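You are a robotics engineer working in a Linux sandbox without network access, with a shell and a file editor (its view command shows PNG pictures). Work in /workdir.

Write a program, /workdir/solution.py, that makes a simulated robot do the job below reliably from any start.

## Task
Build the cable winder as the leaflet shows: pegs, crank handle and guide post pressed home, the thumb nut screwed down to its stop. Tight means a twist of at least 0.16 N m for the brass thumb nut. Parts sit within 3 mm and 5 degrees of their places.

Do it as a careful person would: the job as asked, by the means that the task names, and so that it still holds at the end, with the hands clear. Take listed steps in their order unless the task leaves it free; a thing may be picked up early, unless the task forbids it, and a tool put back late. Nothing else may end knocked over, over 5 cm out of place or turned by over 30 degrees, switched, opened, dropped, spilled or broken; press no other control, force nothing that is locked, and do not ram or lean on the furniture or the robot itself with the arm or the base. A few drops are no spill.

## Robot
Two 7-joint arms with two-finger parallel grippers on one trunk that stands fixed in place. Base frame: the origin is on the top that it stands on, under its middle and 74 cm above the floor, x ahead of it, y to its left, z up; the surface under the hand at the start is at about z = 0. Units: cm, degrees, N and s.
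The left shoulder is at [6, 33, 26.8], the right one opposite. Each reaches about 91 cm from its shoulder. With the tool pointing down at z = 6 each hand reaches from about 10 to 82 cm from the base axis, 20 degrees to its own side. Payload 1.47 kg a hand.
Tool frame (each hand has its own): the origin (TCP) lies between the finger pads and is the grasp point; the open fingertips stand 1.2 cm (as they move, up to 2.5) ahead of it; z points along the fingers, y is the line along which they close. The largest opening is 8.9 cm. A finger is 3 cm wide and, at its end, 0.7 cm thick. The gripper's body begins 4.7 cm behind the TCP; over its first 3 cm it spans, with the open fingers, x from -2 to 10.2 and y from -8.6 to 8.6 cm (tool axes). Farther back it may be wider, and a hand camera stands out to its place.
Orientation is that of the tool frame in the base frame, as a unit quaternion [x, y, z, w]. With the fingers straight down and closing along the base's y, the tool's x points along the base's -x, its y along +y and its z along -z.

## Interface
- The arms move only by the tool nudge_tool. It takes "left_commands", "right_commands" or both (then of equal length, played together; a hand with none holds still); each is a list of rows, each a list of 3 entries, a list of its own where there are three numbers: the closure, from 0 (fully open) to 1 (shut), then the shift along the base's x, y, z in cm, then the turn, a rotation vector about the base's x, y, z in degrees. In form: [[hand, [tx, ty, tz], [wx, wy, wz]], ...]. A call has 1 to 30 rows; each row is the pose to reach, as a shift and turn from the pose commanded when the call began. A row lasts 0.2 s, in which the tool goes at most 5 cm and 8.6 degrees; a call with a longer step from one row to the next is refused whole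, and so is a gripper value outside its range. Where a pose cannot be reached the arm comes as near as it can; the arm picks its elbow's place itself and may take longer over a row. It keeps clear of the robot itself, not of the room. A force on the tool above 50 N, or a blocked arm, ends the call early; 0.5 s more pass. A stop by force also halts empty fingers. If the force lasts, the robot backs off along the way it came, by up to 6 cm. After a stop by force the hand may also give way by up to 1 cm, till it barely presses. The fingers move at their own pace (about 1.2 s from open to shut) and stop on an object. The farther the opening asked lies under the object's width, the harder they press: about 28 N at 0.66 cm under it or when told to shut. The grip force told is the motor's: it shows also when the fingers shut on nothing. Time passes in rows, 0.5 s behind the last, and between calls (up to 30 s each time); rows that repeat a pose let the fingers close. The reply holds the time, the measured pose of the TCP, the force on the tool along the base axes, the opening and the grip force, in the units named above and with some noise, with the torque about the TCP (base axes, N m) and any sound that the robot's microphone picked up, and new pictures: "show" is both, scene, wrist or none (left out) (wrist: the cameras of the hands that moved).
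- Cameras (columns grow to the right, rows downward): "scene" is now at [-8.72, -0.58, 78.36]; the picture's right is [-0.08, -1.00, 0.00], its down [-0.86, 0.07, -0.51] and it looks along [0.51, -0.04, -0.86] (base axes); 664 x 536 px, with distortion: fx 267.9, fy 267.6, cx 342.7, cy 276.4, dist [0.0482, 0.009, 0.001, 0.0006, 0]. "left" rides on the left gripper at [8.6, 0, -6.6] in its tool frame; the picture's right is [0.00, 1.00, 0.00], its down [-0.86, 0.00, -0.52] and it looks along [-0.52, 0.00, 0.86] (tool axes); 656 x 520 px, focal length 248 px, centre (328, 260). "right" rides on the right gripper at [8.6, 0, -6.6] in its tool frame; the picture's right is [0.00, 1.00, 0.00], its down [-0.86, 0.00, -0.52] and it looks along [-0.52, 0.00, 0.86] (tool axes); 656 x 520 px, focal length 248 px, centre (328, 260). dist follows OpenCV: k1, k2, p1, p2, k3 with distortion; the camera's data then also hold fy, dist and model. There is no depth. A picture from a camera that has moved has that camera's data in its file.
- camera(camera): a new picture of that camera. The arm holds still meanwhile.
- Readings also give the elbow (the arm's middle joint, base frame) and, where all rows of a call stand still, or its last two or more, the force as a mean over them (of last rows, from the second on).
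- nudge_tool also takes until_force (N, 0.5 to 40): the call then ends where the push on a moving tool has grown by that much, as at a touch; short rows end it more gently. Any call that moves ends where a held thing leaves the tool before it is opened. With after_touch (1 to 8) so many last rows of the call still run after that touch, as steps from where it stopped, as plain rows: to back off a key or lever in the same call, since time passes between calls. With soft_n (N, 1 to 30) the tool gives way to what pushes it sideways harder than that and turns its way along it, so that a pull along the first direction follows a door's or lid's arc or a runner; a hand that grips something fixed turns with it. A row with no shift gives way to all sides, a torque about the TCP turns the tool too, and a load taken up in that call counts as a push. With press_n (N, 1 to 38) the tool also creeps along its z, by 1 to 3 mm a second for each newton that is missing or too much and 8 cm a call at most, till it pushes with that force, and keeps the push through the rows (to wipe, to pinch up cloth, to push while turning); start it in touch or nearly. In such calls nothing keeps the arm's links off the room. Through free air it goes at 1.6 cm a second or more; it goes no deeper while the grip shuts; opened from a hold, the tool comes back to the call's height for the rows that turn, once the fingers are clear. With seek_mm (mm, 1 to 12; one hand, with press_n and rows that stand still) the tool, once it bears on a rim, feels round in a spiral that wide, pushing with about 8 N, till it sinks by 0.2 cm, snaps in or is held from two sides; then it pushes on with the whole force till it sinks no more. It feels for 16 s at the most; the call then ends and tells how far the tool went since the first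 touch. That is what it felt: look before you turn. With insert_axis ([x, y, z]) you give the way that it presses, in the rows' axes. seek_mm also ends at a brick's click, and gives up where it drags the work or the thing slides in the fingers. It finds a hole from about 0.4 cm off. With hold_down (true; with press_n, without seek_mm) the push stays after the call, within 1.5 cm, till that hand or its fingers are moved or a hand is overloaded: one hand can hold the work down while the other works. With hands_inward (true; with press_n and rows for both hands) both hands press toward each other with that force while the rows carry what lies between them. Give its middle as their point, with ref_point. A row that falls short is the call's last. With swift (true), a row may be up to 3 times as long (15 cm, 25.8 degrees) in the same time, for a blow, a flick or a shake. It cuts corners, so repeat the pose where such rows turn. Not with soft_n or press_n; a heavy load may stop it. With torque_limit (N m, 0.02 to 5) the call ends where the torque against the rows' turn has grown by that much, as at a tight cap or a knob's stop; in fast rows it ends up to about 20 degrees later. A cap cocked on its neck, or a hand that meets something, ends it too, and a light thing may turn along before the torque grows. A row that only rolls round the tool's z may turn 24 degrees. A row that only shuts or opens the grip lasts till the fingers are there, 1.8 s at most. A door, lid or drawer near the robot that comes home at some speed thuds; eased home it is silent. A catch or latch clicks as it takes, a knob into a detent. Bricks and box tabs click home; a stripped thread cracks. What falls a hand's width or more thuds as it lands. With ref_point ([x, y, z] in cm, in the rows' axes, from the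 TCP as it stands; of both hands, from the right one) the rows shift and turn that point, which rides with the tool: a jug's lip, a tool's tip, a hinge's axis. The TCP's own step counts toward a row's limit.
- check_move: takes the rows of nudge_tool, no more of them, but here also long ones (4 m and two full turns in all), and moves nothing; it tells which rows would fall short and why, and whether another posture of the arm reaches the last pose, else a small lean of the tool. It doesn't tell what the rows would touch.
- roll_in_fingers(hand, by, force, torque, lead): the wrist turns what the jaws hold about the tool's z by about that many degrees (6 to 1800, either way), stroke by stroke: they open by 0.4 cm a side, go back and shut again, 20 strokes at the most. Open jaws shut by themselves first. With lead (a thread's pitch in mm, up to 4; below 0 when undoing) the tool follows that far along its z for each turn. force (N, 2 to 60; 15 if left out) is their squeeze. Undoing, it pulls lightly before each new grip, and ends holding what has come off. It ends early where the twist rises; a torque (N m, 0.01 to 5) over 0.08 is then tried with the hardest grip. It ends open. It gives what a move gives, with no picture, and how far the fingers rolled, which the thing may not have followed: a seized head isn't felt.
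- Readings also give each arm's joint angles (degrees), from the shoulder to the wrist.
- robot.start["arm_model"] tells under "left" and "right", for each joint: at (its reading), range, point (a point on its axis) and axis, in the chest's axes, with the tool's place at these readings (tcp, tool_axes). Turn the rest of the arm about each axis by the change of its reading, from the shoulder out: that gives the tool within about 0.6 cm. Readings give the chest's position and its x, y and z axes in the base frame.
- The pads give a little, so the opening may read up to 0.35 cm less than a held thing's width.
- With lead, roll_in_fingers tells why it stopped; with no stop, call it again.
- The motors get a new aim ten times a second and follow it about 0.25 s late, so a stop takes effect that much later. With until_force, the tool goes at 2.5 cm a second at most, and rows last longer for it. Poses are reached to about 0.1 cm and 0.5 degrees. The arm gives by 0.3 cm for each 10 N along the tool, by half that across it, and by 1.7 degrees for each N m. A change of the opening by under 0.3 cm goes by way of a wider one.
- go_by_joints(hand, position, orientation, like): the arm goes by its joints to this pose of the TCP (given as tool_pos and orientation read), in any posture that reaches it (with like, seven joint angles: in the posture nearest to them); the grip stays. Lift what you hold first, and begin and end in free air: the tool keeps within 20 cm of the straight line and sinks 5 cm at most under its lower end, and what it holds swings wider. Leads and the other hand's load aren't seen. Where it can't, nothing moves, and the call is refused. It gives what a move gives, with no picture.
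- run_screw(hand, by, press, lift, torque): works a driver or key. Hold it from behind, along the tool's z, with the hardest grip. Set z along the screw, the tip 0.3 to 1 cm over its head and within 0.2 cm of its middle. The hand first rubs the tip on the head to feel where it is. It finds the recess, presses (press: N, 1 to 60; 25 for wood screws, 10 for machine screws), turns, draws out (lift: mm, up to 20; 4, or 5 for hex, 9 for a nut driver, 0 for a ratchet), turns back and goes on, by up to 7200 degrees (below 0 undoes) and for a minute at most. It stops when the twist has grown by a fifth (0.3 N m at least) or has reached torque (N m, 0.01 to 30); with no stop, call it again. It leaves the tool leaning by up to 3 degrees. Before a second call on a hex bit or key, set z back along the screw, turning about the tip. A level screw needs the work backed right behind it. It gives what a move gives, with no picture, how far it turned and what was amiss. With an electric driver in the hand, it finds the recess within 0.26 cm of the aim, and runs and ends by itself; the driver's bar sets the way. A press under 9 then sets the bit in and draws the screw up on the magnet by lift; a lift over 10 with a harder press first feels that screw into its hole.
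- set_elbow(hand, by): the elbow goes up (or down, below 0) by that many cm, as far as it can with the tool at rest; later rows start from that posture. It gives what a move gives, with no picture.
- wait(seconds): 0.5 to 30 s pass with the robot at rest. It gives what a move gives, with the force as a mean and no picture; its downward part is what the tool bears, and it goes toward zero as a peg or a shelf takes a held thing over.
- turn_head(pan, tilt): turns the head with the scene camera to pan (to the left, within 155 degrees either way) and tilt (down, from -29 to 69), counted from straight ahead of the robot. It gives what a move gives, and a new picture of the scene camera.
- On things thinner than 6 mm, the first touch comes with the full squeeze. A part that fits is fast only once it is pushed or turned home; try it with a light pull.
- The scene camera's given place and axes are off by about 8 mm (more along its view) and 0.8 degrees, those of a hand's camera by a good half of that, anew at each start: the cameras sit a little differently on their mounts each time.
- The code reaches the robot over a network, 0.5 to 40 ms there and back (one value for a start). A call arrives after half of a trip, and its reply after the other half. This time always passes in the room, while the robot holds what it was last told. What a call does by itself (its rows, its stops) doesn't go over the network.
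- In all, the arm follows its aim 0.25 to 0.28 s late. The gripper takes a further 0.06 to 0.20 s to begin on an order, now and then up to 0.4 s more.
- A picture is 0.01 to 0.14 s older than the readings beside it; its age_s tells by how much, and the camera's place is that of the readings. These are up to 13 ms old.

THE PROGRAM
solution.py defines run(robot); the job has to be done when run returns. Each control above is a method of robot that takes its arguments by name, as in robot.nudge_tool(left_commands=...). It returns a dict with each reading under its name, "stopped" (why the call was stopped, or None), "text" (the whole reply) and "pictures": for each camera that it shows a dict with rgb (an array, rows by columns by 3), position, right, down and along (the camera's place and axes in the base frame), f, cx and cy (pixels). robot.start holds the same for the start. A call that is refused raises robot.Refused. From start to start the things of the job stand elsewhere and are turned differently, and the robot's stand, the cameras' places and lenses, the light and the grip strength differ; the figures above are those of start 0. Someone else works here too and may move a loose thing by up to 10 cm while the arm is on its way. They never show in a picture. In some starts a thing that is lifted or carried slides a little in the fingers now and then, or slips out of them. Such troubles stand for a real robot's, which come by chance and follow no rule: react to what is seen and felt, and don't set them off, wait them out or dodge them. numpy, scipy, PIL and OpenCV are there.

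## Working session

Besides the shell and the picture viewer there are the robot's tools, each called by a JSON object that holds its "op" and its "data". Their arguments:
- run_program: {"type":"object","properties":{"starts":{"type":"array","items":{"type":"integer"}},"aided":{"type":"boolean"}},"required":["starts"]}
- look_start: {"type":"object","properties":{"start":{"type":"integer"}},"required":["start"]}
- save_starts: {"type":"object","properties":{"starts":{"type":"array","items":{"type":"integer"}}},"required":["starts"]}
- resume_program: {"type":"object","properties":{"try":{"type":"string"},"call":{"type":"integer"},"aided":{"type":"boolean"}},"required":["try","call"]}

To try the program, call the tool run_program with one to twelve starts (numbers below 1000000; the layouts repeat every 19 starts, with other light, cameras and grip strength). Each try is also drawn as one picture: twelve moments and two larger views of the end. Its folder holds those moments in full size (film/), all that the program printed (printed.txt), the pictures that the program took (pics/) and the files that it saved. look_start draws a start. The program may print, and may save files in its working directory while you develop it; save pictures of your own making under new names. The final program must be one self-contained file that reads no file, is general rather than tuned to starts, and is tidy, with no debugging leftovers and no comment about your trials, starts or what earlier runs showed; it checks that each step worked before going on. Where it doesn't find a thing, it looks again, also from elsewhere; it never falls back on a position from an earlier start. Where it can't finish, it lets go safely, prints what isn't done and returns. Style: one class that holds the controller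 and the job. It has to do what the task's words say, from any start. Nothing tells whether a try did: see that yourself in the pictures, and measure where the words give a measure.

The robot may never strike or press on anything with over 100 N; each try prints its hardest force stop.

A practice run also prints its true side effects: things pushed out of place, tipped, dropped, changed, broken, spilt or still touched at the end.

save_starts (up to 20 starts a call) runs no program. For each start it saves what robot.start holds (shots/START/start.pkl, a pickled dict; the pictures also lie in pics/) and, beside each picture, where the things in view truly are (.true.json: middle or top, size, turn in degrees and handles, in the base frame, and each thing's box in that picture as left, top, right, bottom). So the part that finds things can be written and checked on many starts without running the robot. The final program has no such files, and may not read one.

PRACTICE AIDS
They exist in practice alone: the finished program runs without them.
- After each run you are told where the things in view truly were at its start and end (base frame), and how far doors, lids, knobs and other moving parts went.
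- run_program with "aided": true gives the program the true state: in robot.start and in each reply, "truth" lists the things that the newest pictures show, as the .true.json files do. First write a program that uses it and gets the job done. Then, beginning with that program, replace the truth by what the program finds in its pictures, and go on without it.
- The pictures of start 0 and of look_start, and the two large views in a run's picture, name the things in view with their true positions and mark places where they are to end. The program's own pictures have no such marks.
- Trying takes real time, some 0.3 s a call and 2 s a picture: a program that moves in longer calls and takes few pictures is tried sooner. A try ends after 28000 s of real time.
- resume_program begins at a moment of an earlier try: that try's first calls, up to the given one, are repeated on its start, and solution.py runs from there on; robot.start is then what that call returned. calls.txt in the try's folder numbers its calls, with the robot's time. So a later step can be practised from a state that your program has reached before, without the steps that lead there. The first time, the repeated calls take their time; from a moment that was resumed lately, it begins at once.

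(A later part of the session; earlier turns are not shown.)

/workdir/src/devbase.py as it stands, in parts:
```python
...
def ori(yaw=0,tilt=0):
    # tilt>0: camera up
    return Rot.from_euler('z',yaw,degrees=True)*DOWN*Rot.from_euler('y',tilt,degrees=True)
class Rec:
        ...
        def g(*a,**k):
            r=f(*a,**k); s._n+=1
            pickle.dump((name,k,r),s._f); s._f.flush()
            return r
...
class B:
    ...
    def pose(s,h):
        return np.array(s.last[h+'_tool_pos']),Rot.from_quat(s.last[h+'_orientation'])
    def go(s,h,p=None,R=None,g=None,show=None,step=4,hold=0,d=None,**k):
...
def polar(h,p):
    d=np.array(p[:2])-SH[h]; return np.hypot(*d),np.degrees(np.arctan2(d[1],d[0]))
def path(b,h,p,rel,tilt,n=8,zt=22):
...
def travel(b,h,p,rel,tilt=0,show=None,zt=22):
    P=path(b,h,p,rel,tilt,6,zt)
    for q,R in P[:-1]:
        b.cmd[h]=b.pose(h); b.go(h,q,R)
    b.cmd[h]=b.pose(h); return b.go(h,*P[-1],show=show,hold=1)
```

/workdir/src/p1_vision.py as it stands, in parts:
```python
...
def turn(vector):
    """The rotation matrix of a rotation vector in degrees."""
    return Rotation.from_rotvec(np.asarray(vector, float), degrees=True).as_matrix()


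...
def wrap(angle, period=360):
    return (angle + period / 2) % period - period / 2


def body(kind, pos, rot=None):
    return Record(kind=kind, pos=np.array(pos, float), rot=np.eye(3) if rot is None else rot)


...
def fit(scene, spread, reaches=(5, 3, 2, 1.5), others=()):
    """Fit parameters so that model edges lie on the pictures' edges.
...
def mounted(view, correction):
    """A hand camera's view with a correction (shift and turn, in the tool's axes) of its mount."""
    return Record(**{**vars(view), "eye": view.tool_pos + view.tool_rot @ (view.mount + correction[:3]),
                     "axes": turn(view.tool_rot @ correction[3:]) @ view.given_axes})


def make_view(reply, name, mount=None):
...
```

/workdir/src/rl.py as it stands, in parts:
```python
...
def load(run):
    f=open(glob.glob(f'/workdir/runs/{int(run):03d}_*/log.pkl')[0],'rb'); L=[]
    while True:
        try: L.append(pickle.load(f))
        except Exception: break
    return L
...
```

View /workdir/start0/pics/000_scene.png

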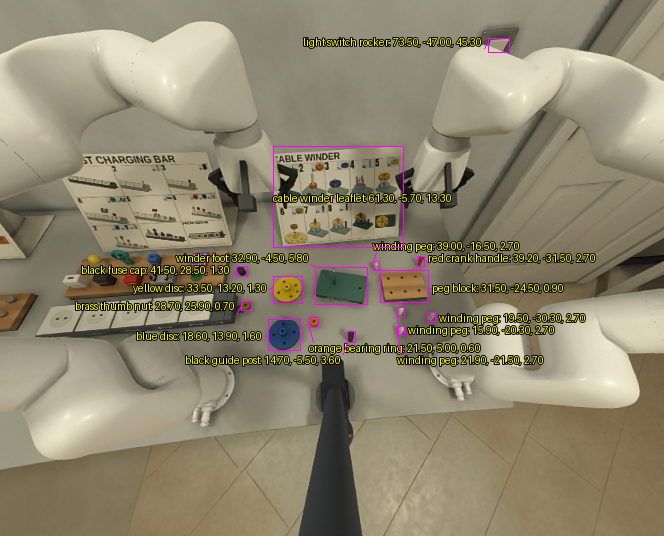

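```bash
cd /workdir; python3 - <<'E'
import json,pickle
short={'winding peg':'peg','red crank handle':'hdl','black guide post':'post','orange bearing ring':'ring','brass thumb nut':'nut','blue disc':'blue','yellow disc':'yel','winder foot':'foot','peg block':'blk','cable winder leaflet':'leaf','black fuse cap':'cap'}
for s in range(19):
    d=pickle.load(open(f'shots/{s}/start.pkl','rb'))
    T={}
    for c in ['scene','left','right']:
        for t in json.load(open(f'shots/{s}/pics/000_{c}.true.json'))['things']:
            T[(t['name'],tuple(t['centre']))]=t
    print(s,'|',' '.join(f"{short[t['name']]}({t['centre'][0]:.0f},{t['centre'][1]:.0f}{',y%.0f'%t['yaw'] if t['name'] in ('winder foot','peg block') else ''}{',LY' if (t.get('tilt') or 0)>30 else ''})" for t in sorted(T.values(),key=lambda t:t['name']) if t['name'] in short))
E
cat shots/0/pics/000_scene.true.json | head -c 1200; ls v | head -80
```

```text
0 | cap(42,28) post(15,-6) blue(19,14) nut(29,26) leaf(61,-6) ring(22,5) blk(32,-24,y-90) hdl(39,-32) foot(33,-4,y-105) peg(16,-20) peg(39,-16) peg(22,-22) peg(20,-30) yel(34,13)
1 | cap(42,28) post(42,-12) blue(19,16) nut(47,-12) leaf(62,-4) ring(34,7) blk(32,-24,y-90) hdl(45,-30) foot(23,-2,y-97) peg(14,-23) peg(43,-18) peg(29,-13) peg(24,-34) yel(42,18)
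2 | cap(36,34) post(37,-5) blue(15,19) nut(25,-34) leaf(56,6) ring(30,2) blk(26,-20,y-90) hdl(35,-23) foot(13,-3,y93) peg(44,-19) peg(26,6) peg(26,23) peg(40,2) yel(35,22)
3 | post(30,-26,LY) blue(17,17) nut(40,-26) leaf(57,1) ring(43,-0) blk(31,-15,y-87) hdl(44,-15) foot(23,2,y176) peg(10,-11) peg(34,-3) peg(15,-10) peg(28,10) yel(36,23)
4 | cap(42,34) post(46,-25) blue(26,23) nut(18,-13) leaf(62,1) ring(46,3) blk(32,-20,y-90) hdl(13,-15) foot(25,1,y-100) peg(37,-3) peg(23,-37) peg(43,-5) peg(13,-9) yel(43,13)
5 | cap(42,-2) post(18,-45) blue(14,-18) nut(46,-46) ring(36,-42) hdl(48,-33) foot(21,-36,y180) peg(35,-22) peg(39,-36) peg(10,-60) peg(36,-30) yel(33,-14)
6 | cap(42,34) post(23,-11) blue(28,24) nut(41,11) leaf(63,-1) ring(43,-1) blk(32,-20,y-90) hdl(48,-15) foot(26,2,y130) peg(39,-8) peg(44,-10) peg(37,-0) peg(42,-27) yel(42,24)
7 | cap(36,34) post(9,-10) blue(19,19) nut(44,-8) leaf(58,-10) ring(39,1) blk(26,-20,y-90) hdl(14,-2) foot(30,2,y-89) peg(39,-13) peg(2,-11) peg(35,-26) peg(38,-6) yel(35,20)
8 | cap(36,34) post(21,-31) blue(18,20) nut(10,-11) leaf(57,1) ring(36,-11) blk(26,-20,y-90) hdl(14,-14) foot(24,2,y-83) peg(39,4) peg(41,-24) peg(9,4) peg(43,-15) yel(35,23)
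9 | cap(42,28) post(23,-12) blue(42,5) nut(46,-32) leaf(62,-9) ring(36,-12) blk(32,-24,y-90) hdl(17,-14) foot(13,3,y-98) peg(30,-13) peg(49,-14) peg(49,-19) peg(11,-17) yel(29,18)
10 | cap(36,34) post(38,-15) blue(16,22) nut(30,5) leaf(55,6) ring(39,-5) blk(26,-20,y-90) hdl(11,-21) foot(17,-1,y-146) peg(44,-18) peg(11,-14) peg(28,-5) peg(16,-19) yel(30,15)
11 | cap(36,34) post(11,-20) blue(24,14) nut(43,0) leaf(57,5) ring(34,9) blk(26,-20,y-90) hdl(8,-16) foot(19,0,y12) peg(41,10) peg(32,-29) peg(18,-9) peg(32,0) yel(38,19)
12 | cap(42,28) post(41,-32) blue(22,16) nut(46,-8) leaf(61,-9) ring(45,-21) blk(32,-24,y-90) hdl(27,-36) foot(28,-3,y-74) peg(32,8) peg(18,-28) peg(44,10) peg(40,-3) yel(46,20)
13 | cap(36,34) post(10,-15) blue(17,21) nut(27,16) leaf(58,6) ring(11,2) blk(26,-20,y-90) hdl(12,9) foot(25,-2,y-85) peg(15,-11) peg(26,-32) peg(39,-17) yel(36,24)
14 | cap(42,28) post(42,-16) blue(30,16) nut(41,-7) leaf(62,-4) ring(43,5) blk(32,-24,y-90) hdl(41,-21) foot(29,-5,y-87) peg(20,-12) peg(23,-18) peg(16,-27) peg(11,-16) yel(44,17)
15 | cap(36,34) post(8,-5) blue(10,20) nut(36,-2) leaf(57,3) ring(16,-3) blk(26,-20,y-90) hdl(40,-19) foot(26,2,y-89) peg(34,-7) peg(28,-30,LY) peg(9,-19) peg(14,-15) yel(30,20)
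16 | cap(36,34) post(34,-0) blue(23,23) nut(33,-6) leaf(55,-4) ring(30,2) blk(26,-20,y-90) hdl(38,-23) foot(17,3,y152) peg(8,-19) peg(38,-2) peg(43,-29) peg(14,-27) yel(38,15)
17 | cap(42,34) post(15,-22) blue(12,17) nut(44,-4) leaf(61,6) ring(32,14) blk(32,-20,y-90) hdl(16,-18) foot(30,-1,y-162) peg(40,-12) peg(27,-30) peg(50,-24) peg(33,-10,LY) yel(36,24)
18 | cap(42,28) post(32,-13) blue(25,11) nut(37,-14) leaf(62,-2) ring(44,-10) blk(32,-24,y-90) hdl(29,-24) foot(31,-4,y-2) peg(47,-5) peg(28,-13) peg(18,-19) peg(46,-31) yel(38,12)
{"time_s": 0.0, "things": [{"name": "winder foot", "centre": [32.9, -4.5, 5.8], "size": [15.6, 9.6, 11.6], "yaw": -105.0, "tilt": 0, "foot_top_z": [0.0, 11.6], "box": [315, 267, 367, 304]}, {"name": "orange bearing ring", "centre": [21.5, 5.0, 0.6], "size": [2.8, 2.7, 1.2], "yaw": -130.0, "tilt": 0, "foot_top_z": [0.0, 1.2], "box": [309, 317, 318, 327]}, {"name": "blue disc", "centre": [18.6, 13.9, 1.6], "size": [9.2, 9.2, 3.2], "yaw": 94.0, "tilt": 0, "foot_top_z": [0.0, 3.2], "box": [268, 319, 300, 350]}, {"name": "yellow disc", "centre": [33.5, 13.2, 1.3], "size": [9.2, 9.2, 2.5], "yaw": -67.0, "tilt": 0, "foot_top_z": [0.0, 2.5], "box": [273, 276, 302, 303]}, {"name": "winding peg", "centre": [15.9, -20.3, 2.7], "size": [1.4, 1.4, 5.3], "yaw": 177.0, "tilt": 0, "foot_top_z": [0.0, 5.3], "box": [397, 326, 404, 335]}, {"name": "winding peg", "centre": [39.0, -16.5, 2.7], "size": [1.4, 1.4, 5.3], "yaw": 4.0, "tilt": 0, "foot_top_z": [0.0, 5.3], "box": [373, 261, 379, 270]}, {"name": "winding peg", "centre": [21.9, -21.5, 2.7], "size": [1.4, 1.4, 5.3], "yaw": -85.0, "tilt": 0, "foot_top_z": [0.0, 5.3], "box": [397, 307, 404, 316]}, {"name": "winding peg", "centre": [19.5, -30.3, 2.a.png
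b.png
cal0.pkl
sc0.png
sc1.png
sc2.png
sc3.png
```

```bash
cd /workdir; cat > src/probe.py <<'E'
import sys; sys.path.insert(0,'/workdir/src')
from devbase import *
import p1_vision as V
CORR={'right':np.array([.25,.19,-.62,.21,-.01,-.03]),'left':np.array([.28,-.21,-.58,-.05,.01,-.32])}
M=np.array([8.64,0,-6.6])
def view(b,h):
    b.last=dict(b.last); r=b.r.camera(camera=h); b.last.update(r)
    return V.mounted(V.make_view(b.last,h,M),CORR[h])
def refine(v,t,others=(),yaw=False,z=1e-3):
    f=lambda x:V.body(t.kind,t.pos+x[:3],V.turn([0,0,x[3]])@t.rot)
    r=V.fit(lambda x:[(v,f(x))],[.3,.3,z,3 if yaw else 1e-3],(8,5,3,2,1.5),others)
    o=f(r.x); print('fit',t.kind,np.round(o.pos,2),'yaw',round(np.degrees(np.arctan2(o.rot[1,0],o.rot[0,0])),1),'d',np.round(r.x,2),'share',round(r.share,2),r.counts)
    return o
def inhand(v,rel,others=(),yaw=False):
    def f(x): return V.body(rel.kind,v.tool_pos+v.tool_rot@(rel.pos+x[:3]),v.tool_rot@V.turn(x[3:])@rel.rot)
    r=V.fit(lambda x:[(v,f(x))],[.1,.1,.05,.5,1.5,2 if yaw else 1e-3],(5,3,2,1.5),others)
    print('inhand',rel.kind,np.round(r.x,2),'pos',np.round(rel.pos+r.x[:3],2),'share',round(r.share,2),r.counts)
    return V.body(rel.kind,rel.pos+r.x[:3],V.turn(r.x[3:])@rel.rot)
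def mv(b,h,p=None,R=None,**k):
    b.cmd[h]=b.pose(h); return b.go(h,p,R,**k)
def fine(b,h,p,R,n=4):
    for i in range(n):
        q,Q=b.pose(h)
        if np.abs(np.array(p)-q).max()<.03 and np.degrees((R*Q.inv()).magnitude())<.3: break
        mv(b,h,p,R,hold=1)
def relfor(h,p,yaw): return (SIDE[h]*(yaw-polar(h,p)[1]))%360
def pick(b,h,t,zt,width,rel,opening=None,yaw=False):
    b.g[h]=1-(opening or width+2)/8.9
    travel(b,h,[t.pos[0],t.pos[1],zt+7],rel,zt=19)
    t=refine(view(b,h),t,yaw=yaw); R=ori(polar(h,t.pos)[1]+SIDE[h]*rel)
    fine(b,h,t.pos+[0,0,zt+4],R,2)
    mv(b,h,t.pos+[0,0,zt],R,step=1,until_force=8); fine(b,h,t.pos+[0,0,zt],R)
    mv(b,h,g=1-(width-.8)/8.9,hold=3)
    q,Q=b.pose(h); Q=Q.as_matrix()
    rel=V.body(t.kind,(t.pos-q)@Q,Q.T@t.rot); print('expected',np.round(rel.pos,2))
    mv(b,h,d=[0,0,3],step=1.5,hold=1)
    return inhand(view(b,h),rel,yaw=yaw)
def toolfor(rel,pos,R): return pos-R.as_matrix()@rel.pos
def level(rel,R):
    a=R.as_matrix()@rel.rot[:,2]; c=np.cross(a,[0,0,1.]); return Rot.from_rotvec(c)*R
def show(b,*names):
    b.last=dict(b.last); b.last.update(b.r.camera(camera='scene'))
    for t in b.last['truth']:
        if any(n in t['name'] for n in names): print('  T',t['name'],t['centre'],t['yaw'],t['tilt'],t['foot_top_z'])
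E
cat > solution.py <<'E'
import sys; sys.path.insert(0,'/workdir/src')
from probe import *
def run(robot):
    b=B(robot); h='left'
    travel(b,'right',[30,-58,32],180)
    foot=V.body('foot',[33.54,-2.12,0],V.turn([0,0,-105]))
    rel=pick(b,h,V.body('ring',[21.5,5,0]),2.7,2.76,180)
    travel(b,h,[33.5,-2.1,16],180,zt=19)
    v=view(b,h); rel=inhand(v,rel); foot=refine(v,foot,yaw=True)
    R=level(rel,ori(polar(h,foot.pos)[1]+180))
    fine(b,h,toolfor(rel,foot.pos+[0,0,12.0],R),R)
    v=view(b,h); inhand(v,rel); refine(v,foot,yaw=True)
    for z in (11,10,8,6,5,4.6,4.0):
        if mv(b,h,toolfor(rel,foot.pos+[0,0,z],R),R,step=.25,until_force=4,hold=2)['stopped']: break
    mv(b,h,d=[0,0,.3])
    view(b,h)
    mv(b,h,g=.55,hold=3)
    mv(b,h,d=[0,0,12],show='wrist')
    show(b,'ring','foot')
    rel=pick(b,h,V.body('blue',[18.6,13.9,0],V.turn([0,0,94])),4.55,2.2,180,yaw=True)
    mv(b,h,d=[0,0,11])
    travel(b,h,[33.5,-2.1,18],180,zt=19)
    v=view(b,h); rel=inhand(v,rel,yaw=True)
    R=ori(polar(h,foot.pos)[1]+180); m=R.as_matrix()@rel.rot
    R=Rot.from_euler('z',V.wrap(-105-np.degrees(np.arctan2(m[1,0],m[0,0])),90),degrees=True)*R
    R=level(rel,R)
    fine(b,h,toolfor(rel,foot.pos+[0,0,12.0],R),R)
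    v=view(b,h); inhand(v,rel,yaw=True)
    for z in (11,10,8,6,4,3.2,2.5):
        if mv(b,h,toolfor(rel,foot.pos+[0,0,z],R),R,step=.25,until_force=4,hold=2)['stopped']: break
    view(b,h)
    mv(b,h,g=.6,hold=3)
    mv(b,h,d=[0,0,12],show='wrist')
    travel(b,h,[30,58,32],180)
    show(b,'ring','foot','blue')
E
```

```text
(no output)
```

{"op": "run_program", "data": {"starts": [0], "aided": true}}

```text
start 0: the program ran to its end; ended at 111 s after 100 calls; force stops 0; side effects: none; picture: runs/006_start0/film.png
truly, at the start (base frame, cm): winder foot middle [32.9, -4.5, 5.8], turned -105.0 degrees; orange bearing ring middle [21.5, 5.0, 0.6], turned -130.0 degrees; blue disc middle [18.6, 13.9, 1.6], turned 94.0 degrees; yellow disc middle [33.5, 13.2, 1.3], turned -67.0 degrees; winding peg middle [15.9, -20.3, 2.7], turned 177.0 degrees; winding peg middle [39.0, -16.5, 2.7], turned 4.0 degrees; winding peg middle [21.9, -21.5, 2.7], turned -85.0 degrees; winding peg middle [19.5, -30.3, 2.7], turned 29.0 degrees; brass thumb nut middle [28.7, 25.9, 0.7], turned 137.0 degrees; red crank handle middle [39.2, -31.5, 2.7], turned 130.0 degrees; black guide post middle [14.7, -5.5, 3.6], turned 97.0 degrees; peg block middle [31.5, -24.5, 0.9], turned -90.0 degrees; cable winder leaflet middle [61.3, -5.7, 13.3], turned -89.0 degrees; black fuse cap middle [41.5, 28.5, 1.3], turned 90.0 degrees; ceramic fuse middle [42.8, 35.5, 2.0], turned 90.0 degrees; light switch rocker middle [73.5, -47.0, 45.3], turned to 7.0 degrees (shut -7.0, open 7.0)
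truly, at the end (base frame, cm): winder foot middle [32.9, -4.5, 5.8], turned -105.0 degrees; blue disc middle [33.5, -2.1, 4.6], turned 70.0 degrees; yellow disc middle [33.5, 13.2, 1.3], turned -67.0 degrees; winding peg middle [15.9, -20.3, 2.7], turned 177.0 degrees; winding peg middle [39.0, -16.5, 2.7], turned 4.0 degrees; winding peg middle [21.9, -21.5, 2.7], turned -85.0 degrees; winding peg middle [19.5, -30.3, 2.7], turned 29.0 degrees; brass thumb nut middle [28.7, 25.9, 0.7], turned 137.0 degrees; red crank handle middle [39.2, -31.5, 2.7], turned 130.0 degrees; black guide post middle [14.7, -5.5, 3.6], turned 97.0 degrees; silver battery charger middle [39.8, 51.0, 3.4], turned 90.0 degrees; plug block middle [42.8, 56.0, 1.8], turned -90.0 degrees; green blanking plug middle [39.8, 42.0, 2.4], turned 90.0 degrees; purple cell middle [43.9, 41.5, 3.5], turned -90.0 degrees; purple cell middle [47.7, 41.5, 3.5], turned 90.0 degrees; charging bar leaflet middle [62.8, 54.0, 13.3], turned -90.0 degrees
truly, parts that move: light switch rocker turns from -7 (shut) to 7 (open) degrees: 7 at the start, 7 to 7 on the way, 7 at the end
1.5, -0.4, -0.6] T [0.02, 0.01, 0.01] w 2.11 26.1  
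80 left [33.53 -2.14 16.51] [33.57, -2.12, 16.47] F [-0.5, 0.4, -0.2] T [0.05, 0.01, 0.01] w 2.11 26.1  
81 left [33.53 -2.14 16.51] [33.45, -2.11, 16.56] F [-0.1, 0.1, -1.0] T [0.01, 0.0, 0.04] w 2.11 26.2  
inhand blue [ 0.02 -0.03  0.02  0.04  0.02  4.98] pos [-0.02  0.01  4.53] share 0.81 [228]
83 left [33.53 -2.14 15.51] [33.55, -2.15, 15.61] F [0.3, 0.6, -0.7] T [0.01, 0.03, -0.03] w 2.11 26.1  
84 left [33.53 -2.14 14.51] [33.54, -2.09, 14.47] F [1.4, -1.1, -1.8] T [-0.02, -0.01, -0.01] w 2.11 26.7  
85 left [33.53 -2.14 12.51] [33.52, -2.17, 12.47] F [0.1, 0.5, -0.4] T [-0.01, -0.04, 0.02] w 2.11 26.1  
86 left [33.53 -2.14 10.51] [33.53, -2.2, 10.52] F [0.1, 0.1, -1.2] T [0.06, -0.02, 0.03] w 2.11 25.8  
87 left [33.53 -2.14  8.51] [33.51, -2.08, 8.52] F [-0.8, -1.3, -1.7] T [-0.05, 0.01, 0.02] w 2.11 25.9  
88 left [33.53 -2.14  7.71] [33.57, -2.15, 7.64] F [0.3, 0.4, -0.7] T [-0.04, -0.02, -0.01] w 2.11 26.4  
89 left [33.53 -2.14  7.01] [33.55, -2.17, 7.5] F [-0.2, -0.5, 0.9] T [-0.03, 0.01, -0.04] w 2.11 25.7 stopped in row 4 (left hand): the force on the tool changed by as much as was asked; the commanded pose now lies on the row's line, as far along as the tool got stopped in row 4 (left hand): the force on the tool changed by as much as was asked; the commanded pose now lies on the row's line, as far along as the tool got
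91 left [33.55 -2.17  7.5 ] [33.55, -2.17, 7.49] F [0.6, 0.2, 0.0] T [0.0, -0.03, 0.02] w 3.58 0.1  
92 left [33.55 -2.17 19.49] [33.55, -2.12, 19.68] F [0.3, -0.3, 0.9] T [-0.02, 0.02, -0.02] w 3.58 0.2  
93 left [40.97  8.02 21.73] [40.97, 8.17, 21.51] F [-0.1, 0.8, -0.3] T [-0.03, 0.03, 0.02] w 3.58 0.0  
94 left [45.01 19.41 23.79] [44.92, 19.28, 23.88] F [-1.5, -0.6, 0.5] T [0.0, -0.01, 0.04] w 3.58 0.0  
95 left [45.6  31.02 25.84] [45.62, 31.21, 25.53] F [0.3, -0.4, 0.4] T [0.01, 0.01, 0.02] w 3.58 0.1  
96 left [42.94 41.86 27.89] [42.93, 41.74, 27.97] F [-0.4, 0.3, -0.3] T [0.0, 0.03, 0.0] w 3.58 0.1  
97 left [37.51 51.06 29.95] [37.59, 50.96, 30.1] F [-0.1, -0.4, -0.8] T [-0.01, -0.06, 0.01] w 3.58 0.1  
98 left [30. 58. 32.] [30.09, 58.0, 31.91] F [-0.5, 0.2, -1.0] T [0.03, 0.03, 0.03] w 3.58 0.0  
99 left [30. 58. 32.] [29.96, 58.0, 32.01] F [-0.3, -0.2, 0.0] T [-0.01, 0.02, -0.01] w 3.58 0.0  
  T winder foot [32.9, -4.5, 5.8] -105.0 0 [0.0, 11.6]
  T orange bearing ring [33.5, -2.1, 2.4] -130.0 0 [1.8, 3.0]
  T blue disc [33.5, -2.1, 4.6] 70.0 0 [3.0, 6.2]
```

```bash
cd /workdir; cut -c1-170 runs/006_start0/printed.txt | head -90; ls runs/006_start0/pics
```

```text
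1 right [ 39.66 -31.12  31.52] [39.74, -31.13, 31.51] F [0.3, 0.4, 1.0] T [0.0, 0.01, 0.01] w 8.9 0.0  
2 right [ 39.67 -36.94  31.62] [39.59, -37.03, 31.73] F [-0.3, -0.3, 0.1] T [0.01, -0.01, -0.02] w 8.9 0.1  
3 right [ 38.68 -42.71  31.72] [38.68, -42.7, 31.63] F [-0.2, 0.5, -0.4] T [-0.02, 0.0, -0.02] w 8.9 0.1  
4 right [ 36.7  -48.25  31.81] [36.81, -48.23, 31.74] F [0.0, 0.3, -0.3] T [-0.03, -0.01, 0.02] w 8.9 0.0  
5 right [ 33.78 -53.4   31.9 ] [33.68, -53.4, 32.04] F [0.1, -0.4, -0.2] T [0.01, 0.01, 0.01] w 8.9 0.0  
6 right [ 30. -58.  32.] [30.0, -57.92, 31.87] F [0.4, -0.4, 0.2] T [0.01, 0.0, -0.02] w 8.9 0.0  
7 right [ 30. -58.  32.] [30.03, -58.06, 32.0] F [-0.1, -0.1, -0.8] T [0.02, 0.03, -0.05] w 8.9 0.1  
8 left [34.62 10.75 32.63] [34.68, 10.69, 32.56] F [1.1, 0.6, -0.3] T [0.0, -0.05, -0.01] w 4.77 0.0  
9 left [32.11  9.08 29.91] [32.02, 9.25, 30.0] F [-0.3, -0.6, -0.7] T [0.0, 0.01, -0.01] w 4.77 0.0  
10 left [29.51  7.68 27.18] [29.63, 7.57, 27.23] F [0.2, -1.0, 0.2] T [0.01, -0.06, 0.05] w 4.77 0.1  
11 left [26.86  6.53 24.45] [26.83, 6.5, 24.32] F [-0.2, -0.3, 0.1] T [-0.03, 0.02, -0.01] w 4.77 0.1  
12 left [24.18  5.64 21.73] [24.16, 5.63, 21.79] F [0.6, -0.2, 0.3] T [0.0, 0.01, 0.01] w 4.77 0.0  
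13 left [21.5  5.  19. ] [21.45, 5.04, 19.04] F [-1.3, 0.2, 0.7] T [0.01, 0.02, -0.03] w 4.77 0.1  
14 left [21.5  5.   9.7] [21.55, 5.2, 9.79] F [-0.1, 0.2, 0.4] T [0.02, 0.0, 0.0] w 4.77 0.0  
fit ring [21.54  4.97 -0.  ] yaw 0.0 d [ 0.04 -0.03 -0.    0.  ] share 0.95 [84]
16 left [21.54  4.97  6.7 ] [21.52, 4.9, 6.74] F [0.4, 0.9, -1.0] T [-0.02, -0.01, 0.04] w 4.77 0.0  
17 left [21.54  4.97  6.7 ] [21.62, 4.93, 6.75] F [0.2, 0.3, -0.7] T [0.0, -0.04, -0.01] w 4.77 0.0  
18 left [21.54  4.97  2.7 ] [21.53, 4.78, 2.5] F [-0.7, -0.4, 0.3] T [0.04, -0.03, 0.0] w 4.77 0.0  
19 left [21.54  4.97  2.7 ] [21.52, 5.02, 2.66] F [0.1, 0.2, 0.2] T [0.0, -0.01, 0.01] w 4.77 0.1  
20 left [21.54  4.97  2.7 ] [21.52, 5.01, 2.75] F [-0.7, 0.0, 0.4] T [0.01, -0.03, -0.01] w 4.77 0.1  
21 left [21.54  4.97  2.7 ] [21.52, 4.92, 2.63] F [-0.1, -0.8, -0.1] T [0.01, 0.02, 0.02] w 4.77 0.0  
22 left [21.54  4.97  2.7 ] [21.51, 5.02, 2.73] F [0.6, 0.3, -0.3] T [-0.01, 0.01, -0.02] w 4.77 0.0  
23 left [21.51  5.02  2.73] [21.51, 5.02, 2.72] F [0.2, 0.8, -0.1] T [-0.01, -0.02, 0.03] w 2.66 26.9  
expected [ 0.06 -0.    2.72]
24 left [21.51  5.02  5.72] [21.48, 4.93, 5.71] F [0.3, 0.6, 0.9] T [0.03, 0.01, 0.02] w 2.66 27.0  
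inhand ring [-0.02  0.01  0.01 -0.01  0.98  0.  ] pos [0.04 0.01 2.73] share 0.89 [83]
26 left [23.28  3.55  7.92] [23.17, 3.72, 7.76] F [0.2, -0.4, 0.1] T [0.0, -0.01, 0.06] w 2.66 26.9  
27 left [25.17  2.25 10.14] [25.17, 2.27, 10.08] F [1.3, 0.3, -0.1] T [0.02, 0.04, -0.01] w 2.66 27.5  
28 left [27.14  1.03 12.36] [27.2, 1.15, 12.46] F [0.8, 0.4, 0.8] T [-0.02, 0.03, -0.01] w 2.66 27.2  
29 left [29.19 -0.1  14.57] [29.18, -0.11, 14.62] F [-0.7, 0.1, 0.4] T [0.0, 0.0, 0.05] w 2.66 27.0  
30 left [31.31 -1.15 16.78] [31.32, -1.17, 16.78] F [-0.1, 0.0, 0.6] T [0.01, -0.02, 0.0] w 2.66 27.0  
31 left [33.5 -2.1 19. ] [33.53, -2.15, 19.04] F [0.3, 0.3, 0.7] T [0.04, 0.0, -0.02] w 2.66 27.2  
32 left [33.5 -2.1 16. ] [33.48, -2.19, 15.84] F [-0.9, -0.2, 0.1] T [-0.05, 0.02, 0.02] w 2.66 27.5  
inhand ring [-0.03 -0.01  0.01  0.    0.27 -0.  ] pos [0.   0.   2.73] share 0.96 [84]
fit foot [33.5  -2.09  0.  ] yaw -105.1 d [-0.04  0.03  0.   -0.14] share 0.89 [242]
34 left [33.53 -2.14 14.73] [33.68, -2.14, 14.82] F [-0.6, 0.2, 0.2] T [-0.03, -0.02, -0.01] w 2.66 26.5  
35 left [33.53 -2.14 14.73] [33.46, -2.25, 14.81] F [0.6, -0.2, 0.0] T [0.0, 0.02, 0.02] w 2.66 26.9  
36 left [33.53 -2.14 14.73] [33.5, -2.14, 14.82] F [1.0, 0.7, -0.1] T [0.03, -0.01, 0.0] w 2.66 27.0  
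37 left [33.53 -2.14 14.73] [33.58, -2.11, 14.64] F [0.3, -0.4, -0.5] T [0.0, -0.01, 0.02] w 2.66 26.8  
inhand ring [ 0.01  0.02  0.01  0.    0.31 -0.  ] pos [0.01 0.02 2.75] share 0.94 [77]
fit foot [33.48 -2.1   0.  ] yaw -105.2 d [-0.01 -0.01  0.   -0.01] share 0.88 [242]
39 left [33.53 -2.14 13.73] [33.51, -2.16, 13.78] F [-0.7, 0.7, -0.3] T [0.0, 0.01, 0.04] w 2.66 27.7  
40 left [33.53 -2.14 12.73] [33.55, -2.1, 12.77] F [-0.2, -0.3, 0.1] T [-0.01, -0.03, 0.01] w 2.66 27.1  
41 left [33.53 -2.14 10.73] [33.52, -2.18, 10.61] F [0.4, 2.1, -0.8] T [0.01, -0.01, 0.02] w 2.66 26.9  
42 left [33.53 -2.14  8.73] [33.52, -2.1, 8.85] F [-0.3, 0.6, 0.1] T [0.01, -0.01, 0.01] w 2.66 26.8  
43 left [33.53 -2.14  7.73] [33.53, -2.1, 7.64] F [-0.8, 0.2, -0.1] T [-0.02, 0.01, -0.01] w 2.66 26.9  
44 left [33.53 -2.14  7.33] [33.55, -2.16, 7.38] F [-0.7, 1.3, 0.4] T [0.0, 0.02, 0.04] w 2.66 27.3  
45 left [33.53 -2.14  6.73] [33.58, -2.13, 6.91] F [-0.7, 1.0, 1.3] T [-0.01, 0.03, 0.0] w 2.66 26.6 stopped in row 5 (left hand): the force on the tool changed by as muc
46 left [33.58 -2.13  7.21] [33.55, -2.12, 7.23] F [-0.6, 0.3, 0.7] T [0.01, 0.0, -0.03] w 2.66 26.5  
48 left [33.55 -2.12  7.23] [33.55, -2.13, 7.2] F [-0.4, 0.3, 0.1] T [-0.01, 0.0, 0.03] w 4.01 0.1  
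49 left [33.55 -2.13 19.2 ] [33.53, -2.08, 19.09] F [0.2, -0.1, -0.7] T [0.0, 0.03, -0.01] w 4.01 0.1  
  T winder foot [32.9, -4.5, 5.8] -105.0 0 [0.0, 11.6]
  T orange bearing ring [33.5, -2.1, 2.4] -130.0 0 [1.8, 3.0]
51 left [30.85  0.42 19.08] [30.94, 0.36, 19.02] F [-0.8, -0.2, -0.6] T [-0.01, -0.02, 0.0] w 4.21 0.1  
52 left [28.25  2.99 19.06] [28.25, 2.97, 19.07] F [0.2, -0.2, 0.1] T [-0.03, -0.02, 0.01] w 4.21 0.0  
53 left [25.72  5.63 19.05] [25.69, 5.57, 19.07] F [0.0, 0.1, -0.3] T [0.0, -0.01, 0.0] w 4.21 0.1  
54 left [23.27  8.32 19.03] [23.27, 8.19, 19.1] F [0.1, 0.1, 0.5] T [0.01, 0.01, -0.01] w 4.21 0.0  
55 left [20.89 11.08 19.02] [20.92, 11.02, 19.09] F [0.3, -0.1, 0.1] T [-0.01, 0.01, 0.0] w 4.21 0.1  
56 left [18.6 13.9 19. ] [18.6, 13.97, 18.89] F [1.0, -0.5, -0.3] T [-0.03, -0.01, 0.0] w 4.21 0.3  
57 left [18.6  13.9  11.55] [18.5, 14.2, 11.5] F [0.0, 0.4, 0.1] T [0.02, 0.03, 0.0] w 4.21 0.1  
fit blue [18.5  13.92 -0.  ] yaw 94.3 d [-0.1   0.02 -0.    0.28] share 0.89 [282]
59 left [18.5  13.92  8.55] [18.54, 13.87, 8.5] F [0.3, 0.2, -0.5] T [0.0, 0.01, -0.01] w 4.21 0.0  
60 left [18.5  13.92  8.55] [18.52, 13.84, 8.6] F [0.3, -0.2, -0.6] T [0.0, -0.01, 0.05] w 4.21 0.1  
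61 left [18.5  13.92  4.55] [18.46, 13.95, 4.69] F [-0.3, 0.3, 0.5] T [0.03, 0.0, 0.03] w 4.21 0.0  
62 left [18.5  13.92  4.55] [18.53, 13.94, 4.56] F [-0.3, -0.1, -0.9] T [-0.02, 0.04, -0.01] w 4.21 0.1  
63 left [18.5  13.92  4.55] [18.55, 13.91, 4.57] F [0.3, -0.9, -0.2] T [-0.01, 0.02, -0.02] w 4.21 0.1  
64 left [18.5  13.92  4.55] [18.42, 13.91, 4.58] F [0.3, -1.1, 0.0] T [-0.02, -0.03, 0.04] w 4.21 0.0  
65 left [18.5  13.92  4.55] [18.53, 13.92, 4.49] F [-0.9, -0.1, -0.3] T [0.03, -0.01, -0.02] w 4.21 0.1  
66 left [18.53 13.92  4.49] [18.53, 13.91, 4.5] F [-0.7, 0.6, -1.0] T [-0.02, -0.02, 0.02] w 2.14 27.8  
expected [-0.02  0.03  4.5 ]
67 left [18.53 13.91  7.5 ] [18.58, 13.91, 7.56] F [0.0, -0.6, -0.7] T [0.04, 0.0, -0.02] w 2.14 27.5  
inhand blue [-0.01 -0.02  0.01  0.04  0.18 -0.08] pos [-0.03  0.01  4.51] share 0.79 [236]
69 left [18.58 13.91 18.56] [18.41, 14.14, 18.38] F [0.9, -0.6, -1.0] T [-0.01, 0.01, 0.01] w 2.14 27.4  
70 left [20.73 11.28 18.48] [20.78, 11.1, 18.63] F [0.1, -0.5, -0.9] T [-0.02, -0.01, -0.01] w 2.14 27.2  
71 left [23.13  8.47 18.59] [23.19, 8.42, 18.55] F [-0.9, -0.4, -1.9] T [0.03, 0.03, -0.02] w 2.14 27.0  
72 left [25.6   5.73 18.69] [25.58, 5.65, 18.62] F [0.4, 0.4, -0.8] T [0.02, 0.0, -0.01] w 2.14 27.3  
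73 left [28.16  3.05 18.79] [28.25, 3.12, 18.82] F [-0.6, -0.5, -0.7] T [0.03, 0.01, -0.01] w 2.14 27.2  
74 left [30.79  0.44 18.9 ] [30.77, 0.39, 19.03] F [-0.4, 0.0, -0.8] T [0.02, 0.03, 0.01] w 2.14 27.4  
75 left [33.5 -2.1 19. ] [33.3, -2.14, 18.93] F [0.4, -0.1, -1.0] T [0.01, 0.01, 0.0] w 2.14 28.3  
76 left [33.5 -2.1 18. ] [33.59, -2.03, 18.04] F [0.1, -0.6, -1.0] T [0.02, 0.01, 0.03] w 2.14 27.2  
inhand blue [-0.01  0.03  0.   -0.07  0.07  0.32] pos [-0.04  0.03  4.51] share 0.82 [229]
78 left [33.53 -2.14 16.51] [33.57, -2.15, 16.43] F [-0.2, 0.4, -1.2] T [0.01, -0.01, 0.01] w 2.11 25.9  
79 left [33.53 -2.14 16.51] [33.57, -2.13, 16.49] F [1.5, -0.4, -0.6] T [0.02, 0.01, 0.01] w 2.11 26.1  
80 left [33.53 -2.14 16.51] [33.57, -2.12, 16.47] F [-0.5, 0.4, -0.2] T [0.05, 0.01, 0.01] w 2.11 26.1  
81 left [33.53 -2.14 16.51] [33.45, -2.11, 16.56] F [-0.1, 0.1, -1.0] T [0.01, 0.0, 0.04] w 2.11 26.2  
inhand blue [ 0.02 -0.03  0.02  0.04  0.02  4.98] pos [-0.02  0.01  4.53] share 0.81 [228]
83 left [33.53 -2.14 15.51] [33.55, -2.15, 15.61] F [0.3, 0.6, -0.7] T [0.01, 0.03, -0.03] w 2.11 26.1  
84 left [33.53 -2.14 14.51] [33.54, -2.09, 14.47] F [1.4, -1.1, -1.8] T [-0.02, -0.01, -0.01] w 2.11 26.7  
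85 left [33.53 -2.14 12.51] [33.52, -2.17, 12.47] F [0.1, 0.5, -0.4] T [-0.01, -0.04, 0.02] w 2.11 26.1  
86 left [33.53 -2.14 10.51] [33.53, -2.2, 10.52] F [0.1, 0.1, -1.2] T [0.06, -0.02, 0.03] w 2.11 25.8  
000_left.json
000_left.png
000_right.json
000_right.png
000_scene.json
000_scene.png
018_left.json
018_left.png
030_left.json
030_left.png
039_left.json
039_left.png
045_left.json
045_left.png
056_left.json
056_left.png
058_left.json
058_left.png
059_scene.json
059_scene.png
068_left.json
068_left.png
079_left.json
079_left.png
090_left.json
090_left.png
095_left.json
095_left.png
106_left.json
106_left.png
108_left.json
108_left.png
118_scene.json
118_scene.png
```

```bash
cd /workdir; tail -3 runs/006_start0/calls.txt | cut -c1-200; cat > solution.py <<'E'
import sys; sys.path.insert(0,'/workdir/src')
from probe import *
def run(robot):
    b=B(robot); h='right'
    foot=V.body('foot',[33.54,-2.12,0],V.turn([0,0,-105]))
    blue=V.body('blue',[33.54,-2.12,3],V.turn([0,0,70]))
    done=[]
    for i,(p,r) in enumerate([([39,-16.5,0],180),([21.9,-21.5,0],135),([15.9,-20.3,0],135),([19.5,-30.3,0],180)]):
        rel=pick(b,h,V.body('peg',p),4.9,1.4,r,3.2)
        mv(b,h,[p[0],p[1],19])
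        hole=blue.pos+blue.rot@np.r_[V.PEG_HOLES[i],1.19]
        out=np.degrees(np.arctan2(*(hole-blue.pos)[1::-1]))
        r=min([relfor(h,hole,out),relfor(h,hole,out+180)],key=lambda r:abs(r-180)); print('rel',r)
        travel(b,h,hole+[0,0,10],r,zt=19)
        v=view(b,h); rel=inhand(v,rel); blue=refine(v,blue,yaw=True,others=[foot]+done)
        hole=blue.pos+blue.rot@np.r_[V.PEG_HOLES[i],1.19]
        R=level(rel,ori(polar(h,hole)[1]-r))
        fine(b,h,toolfor(rel,hole+[0,0,.5],R),R,2)
        v=view(b,h); inhand(v,rel); refine(v,blue,yaw=True,others=[foot]+done)
        if i<2:
            b.cmd[h]=(toolfor(rel,hole+[0,0,.5],R),R)
            for k in range(22):
                L=b.go(h,d=[0,0,-.1],hold=3)
                if L[h+'_wrist_force'][2]>28: break
        else:
            mv(b,h,toolfor(rel,hole+[0,0,-1.2],R),R,step=.15,until_force=3,hold=2)
            mv(b,h,press_n=12 if i==2 else 25,hold=8)
        v=view(b,h); inhand(v,rel)
        mv(b,h,d=[0,0,.5],hold=2,step=.1)
        mv(b,h,g=1-2.6/8.9,hold=3)
        mv(b,h,d=[0,0,11],show='wrist')
        done.append(V.body('peg',hole-[0,0,1]))
        show(b,'peg','foot','blue')
E
```

```text
98 109.1 s nudge_tool
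99 110.8 s nudge_tool
100 110.8 s camera
```

{"op": "resume_program", "data": {"try": "006_start0", "call": 100, "aided": true}}

```text
start 0: the program ran to its end; ended at 306 s after 188 calls; force stops 0; side effects: none; picture: runs/007_start0/film.png
truly, at the start (base frame, cm): winder foot middle [32.9, -4.5, 5.8], turned -105.0 degrees; orange bearing ring middle [21.5, 5.0, 0.6], turned -130.0 degrees; blue disc middle [18.6, 13.9, 1.6], turned 94.0 degrees; yellow disc middle [33.5, 13.2, 1.3], turned -67.0 degrees; winding peg middle [15.9, -20.3, 2.7], turned 177.0 degrees; winding peg middle [39.0, -16.5, 2.7], turned 4.0 degrees; winding peg middle [21.9, -21.5, 2.7], turned -85.0 degrees; winding peg middle [19.5, -30.3, 2.7], turned 29.0 degrees; brass thumb nut middle [28.7, 25.9, 0.7], turned 137.0 degrees; red crank handle middle [39.2, -31.5, 2.7], turned 130.0 degrees; black guide post middle [14.7, -5.5, 3.6], turned 97.0 degrees; peg block middle [31.5, -24.5, 0.9], turned -90.0 degrees; cable winder leaflet middle [61.3, -5.7, 13.3], turned -89.0 degrees; black fuse cap middle [41.5, 28.5, 1.3], turned 90.0 degrees; ceramic fuse middle [42.8, 35.5, 2.0], turned 90.0 degrees; light switch rocker middle [73.5, -47.0, 45.3], turned to 7.0 degrees (shut -7.0, open 7.0)
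truly, at the end (base frame, cm): winder foot middle [32.9, -4.5, 5.8], turned -105.0 degrees; orange bearing ring middle [33.6, -2.2, 2.4], turned -132.0 degrees; blue disc middle [33.5, -2.1, 4.6], turned 69.0 degrees; yellow disc middle [33.5, 13.2, 1.3], turned -67.0 degrees; winding peg middle [32.5, -4.9, 5.9], turned 150.0 degrees; winding peg middle [34.6, 0.7, 5.9], turned 48.0 degrees; winding peg middle [19.5, -7.4, 0.7], turned 118.0 degrees; winding peg middle [19.5, -30.3, 2.7], turned 29.0 degrees; brass thumb nut middle [28.7, 25.9, 0.7], turned 137.0 degrees; red crank handle middle [39.2, -31.5, 2.7], turned 130.0 degrees; black guide post middle [14.7, -5.5, 3.6], turned 97.0 degrees; cable winder leaflet middle [61.3, -5.7, 13.3], turned -89.0 degrees; peg block middle [31.5, -24.5, 0.9], turned -90.0 degrees; silver battery charger middle [39.8, 51.0, 3.4], turned 90.0 degrees; plug block middle [42.8, 56.0, 1.8], turned -90.0 degrees; green blanking plug middle [39.8, 42.0, 2.4], turned 90.0 degrees
truly, parts that move: light switch rocker turns from -7 (shut) to 7 (open) degrees: 7 at the start, 7 to 7 on the way, 7 at the end
[-0.03 -0.08 -0.01 -0.04  0.38  0.  ] pos [-0.41 -0.05  8.82] share 0.19 [70]
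170 right [ 19.5 -30.3  19. ] [19.43, -30.33, 19.09] F [-0.1, 0.3, -0.1] T [0.0, -0.02, 0.0] w 0.6 0.1  
rel 249.25072910146488
171 right [ 23.69 -27.67  19.08] [23.75, -27.59, 19.06] F [0.7, 0.4, 0.0] T [-0.03, -0.04, -0.06] w 0.6 0.0  
172 right [ 27.52 -24.19  19.06] [27.47, -24.13, 18.96] F [-0.3, -0.7, 0.0] T [0.02, -0.01, 0.01] w 0.6 0.0  
173 right [ 30.8  -19.94  19.05] [30.97, -19.94, 19.18] F [-0.6, -0.7, -1.2] T [0.02, 0.03, 0.01] w 0.6 0.1  
174 right [ 33.43 -14.99  19.03] [33.42, -15.21, 18.87] F [0.3, -0.5, 1.2] T [0.0, -0.02, 0.01] w 0.6 0.0  
175 right [35.3  -9.45 19.02] [35.32, -9.77, 19.05] F [0.3, 0.3, -0.1] T [-0.01, 0.01, 0.03] w 0.6 0.0  
176 right [36.32 -3.4  19.  ] [36.21, -3.25, 19.05] F [0.4, -0.1, -0.1] T [0.03, -0.02, 0.0] w 0.6 0.0  
177 right [36.32 -3.4  14.19] [36.41, -3.27, 14.24] F [0.5, 0.5, 0.5] T [-0.02, 0.0, 0.02] w 0.6 0.2  
inhand peg [ 0.03  0.03  0.01  0.06 -0.54 -0.  ] pos [-0.38 -0.02  8.83] share 0.36 [78]
fit blue [33.58 -2.1   3.  ] yaw 67.9 d [-0.02  0.04 -0.    2.83] share 0.93 [178]
179 right [36.82 -3.49 13.51] [36.8, -3.42, 13.5] F [-0.8, 0.6, -0.4] T [-0.02, -0.05, -0.01] w 0.6 0.1  
180 right [36.82 -3.49 13.51] [36.74, -3.56, 13.47] F [0.4, -0.1, 0.0] T [-0.02, -0.01, 0.01] w 0.6 0.1  
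inhand peg [-0.1  -0.04 -0.02 -0.05  1.16  0.  ] pos [-0.48 -0.06  8.81] share 0.26 [67]
fit blue [33.58 -2.1   3.  ] yaw 68.4 d [ 0.   -0.   -0.    0.47] share 0.91 [159]
182 right [36.82 -3.49 11.81] [36.79, -3.42, 11.77] F [-0.1, 0.8, -0.4] T [-0.01, 0.01, 0.02] w 0.6 0.0  
183 right [36.79 -3.42 11.77] [36.68, -3.4, 6.61] F [-0.9, -1.0, 5.6] T [-0.07, 0.14, 0.05] w 0.57 0.3  
inhand peg [-0.03  0.01 -0.    0.07  0.29 -0.  ] pos [-0.41 -0.01  8.83] share 0.3 [69]
185 right [36.68 -3.4   7.11] [36.67, -3.46, 6.83] F [0.4, 0.4, 0.4] T [-0.01, -0.03, -0.03] w 0.59 0.0  
186 right [36.67 -3.46  6.83] [36.67, -3.46, 6.83] F [-0.6, 0.4, 1.4] T [0.03, 0.04, -0.01] w 2.59 0.0  
187 right [36.67 -3.46 17.83] [36.67, -3.25, 18.04] F [-0.8, 0.3, -0.3] T [-0.02, 0.02, -0.01] w 2.59 0.1  
  T winder foot [32.9, -4.5, 5.8] -105.0 0 [0.0, 11.6]
  T blue disc [33.5, -2.1, 4.6] 69.0 0 [3.0, 6.2]
  T winding peg [32.5, -4.9, 5.9] 150.0 1 [3.2, 8.5]
  T winding peg [34.6, 0.7, 5.9] 48.0 0 [3.2, 8.5]
  T winding peg [19.5, -7.4, 0.7] 118.0 90 [-0.3, 1.7]
  T winding peg [19.5, -30.3, 2.7] 29.0 0 [0.0, 5.3]
  T peg block [31.5, -24.5, 0.9] -90.0 0 [0.0, 1.8]
```

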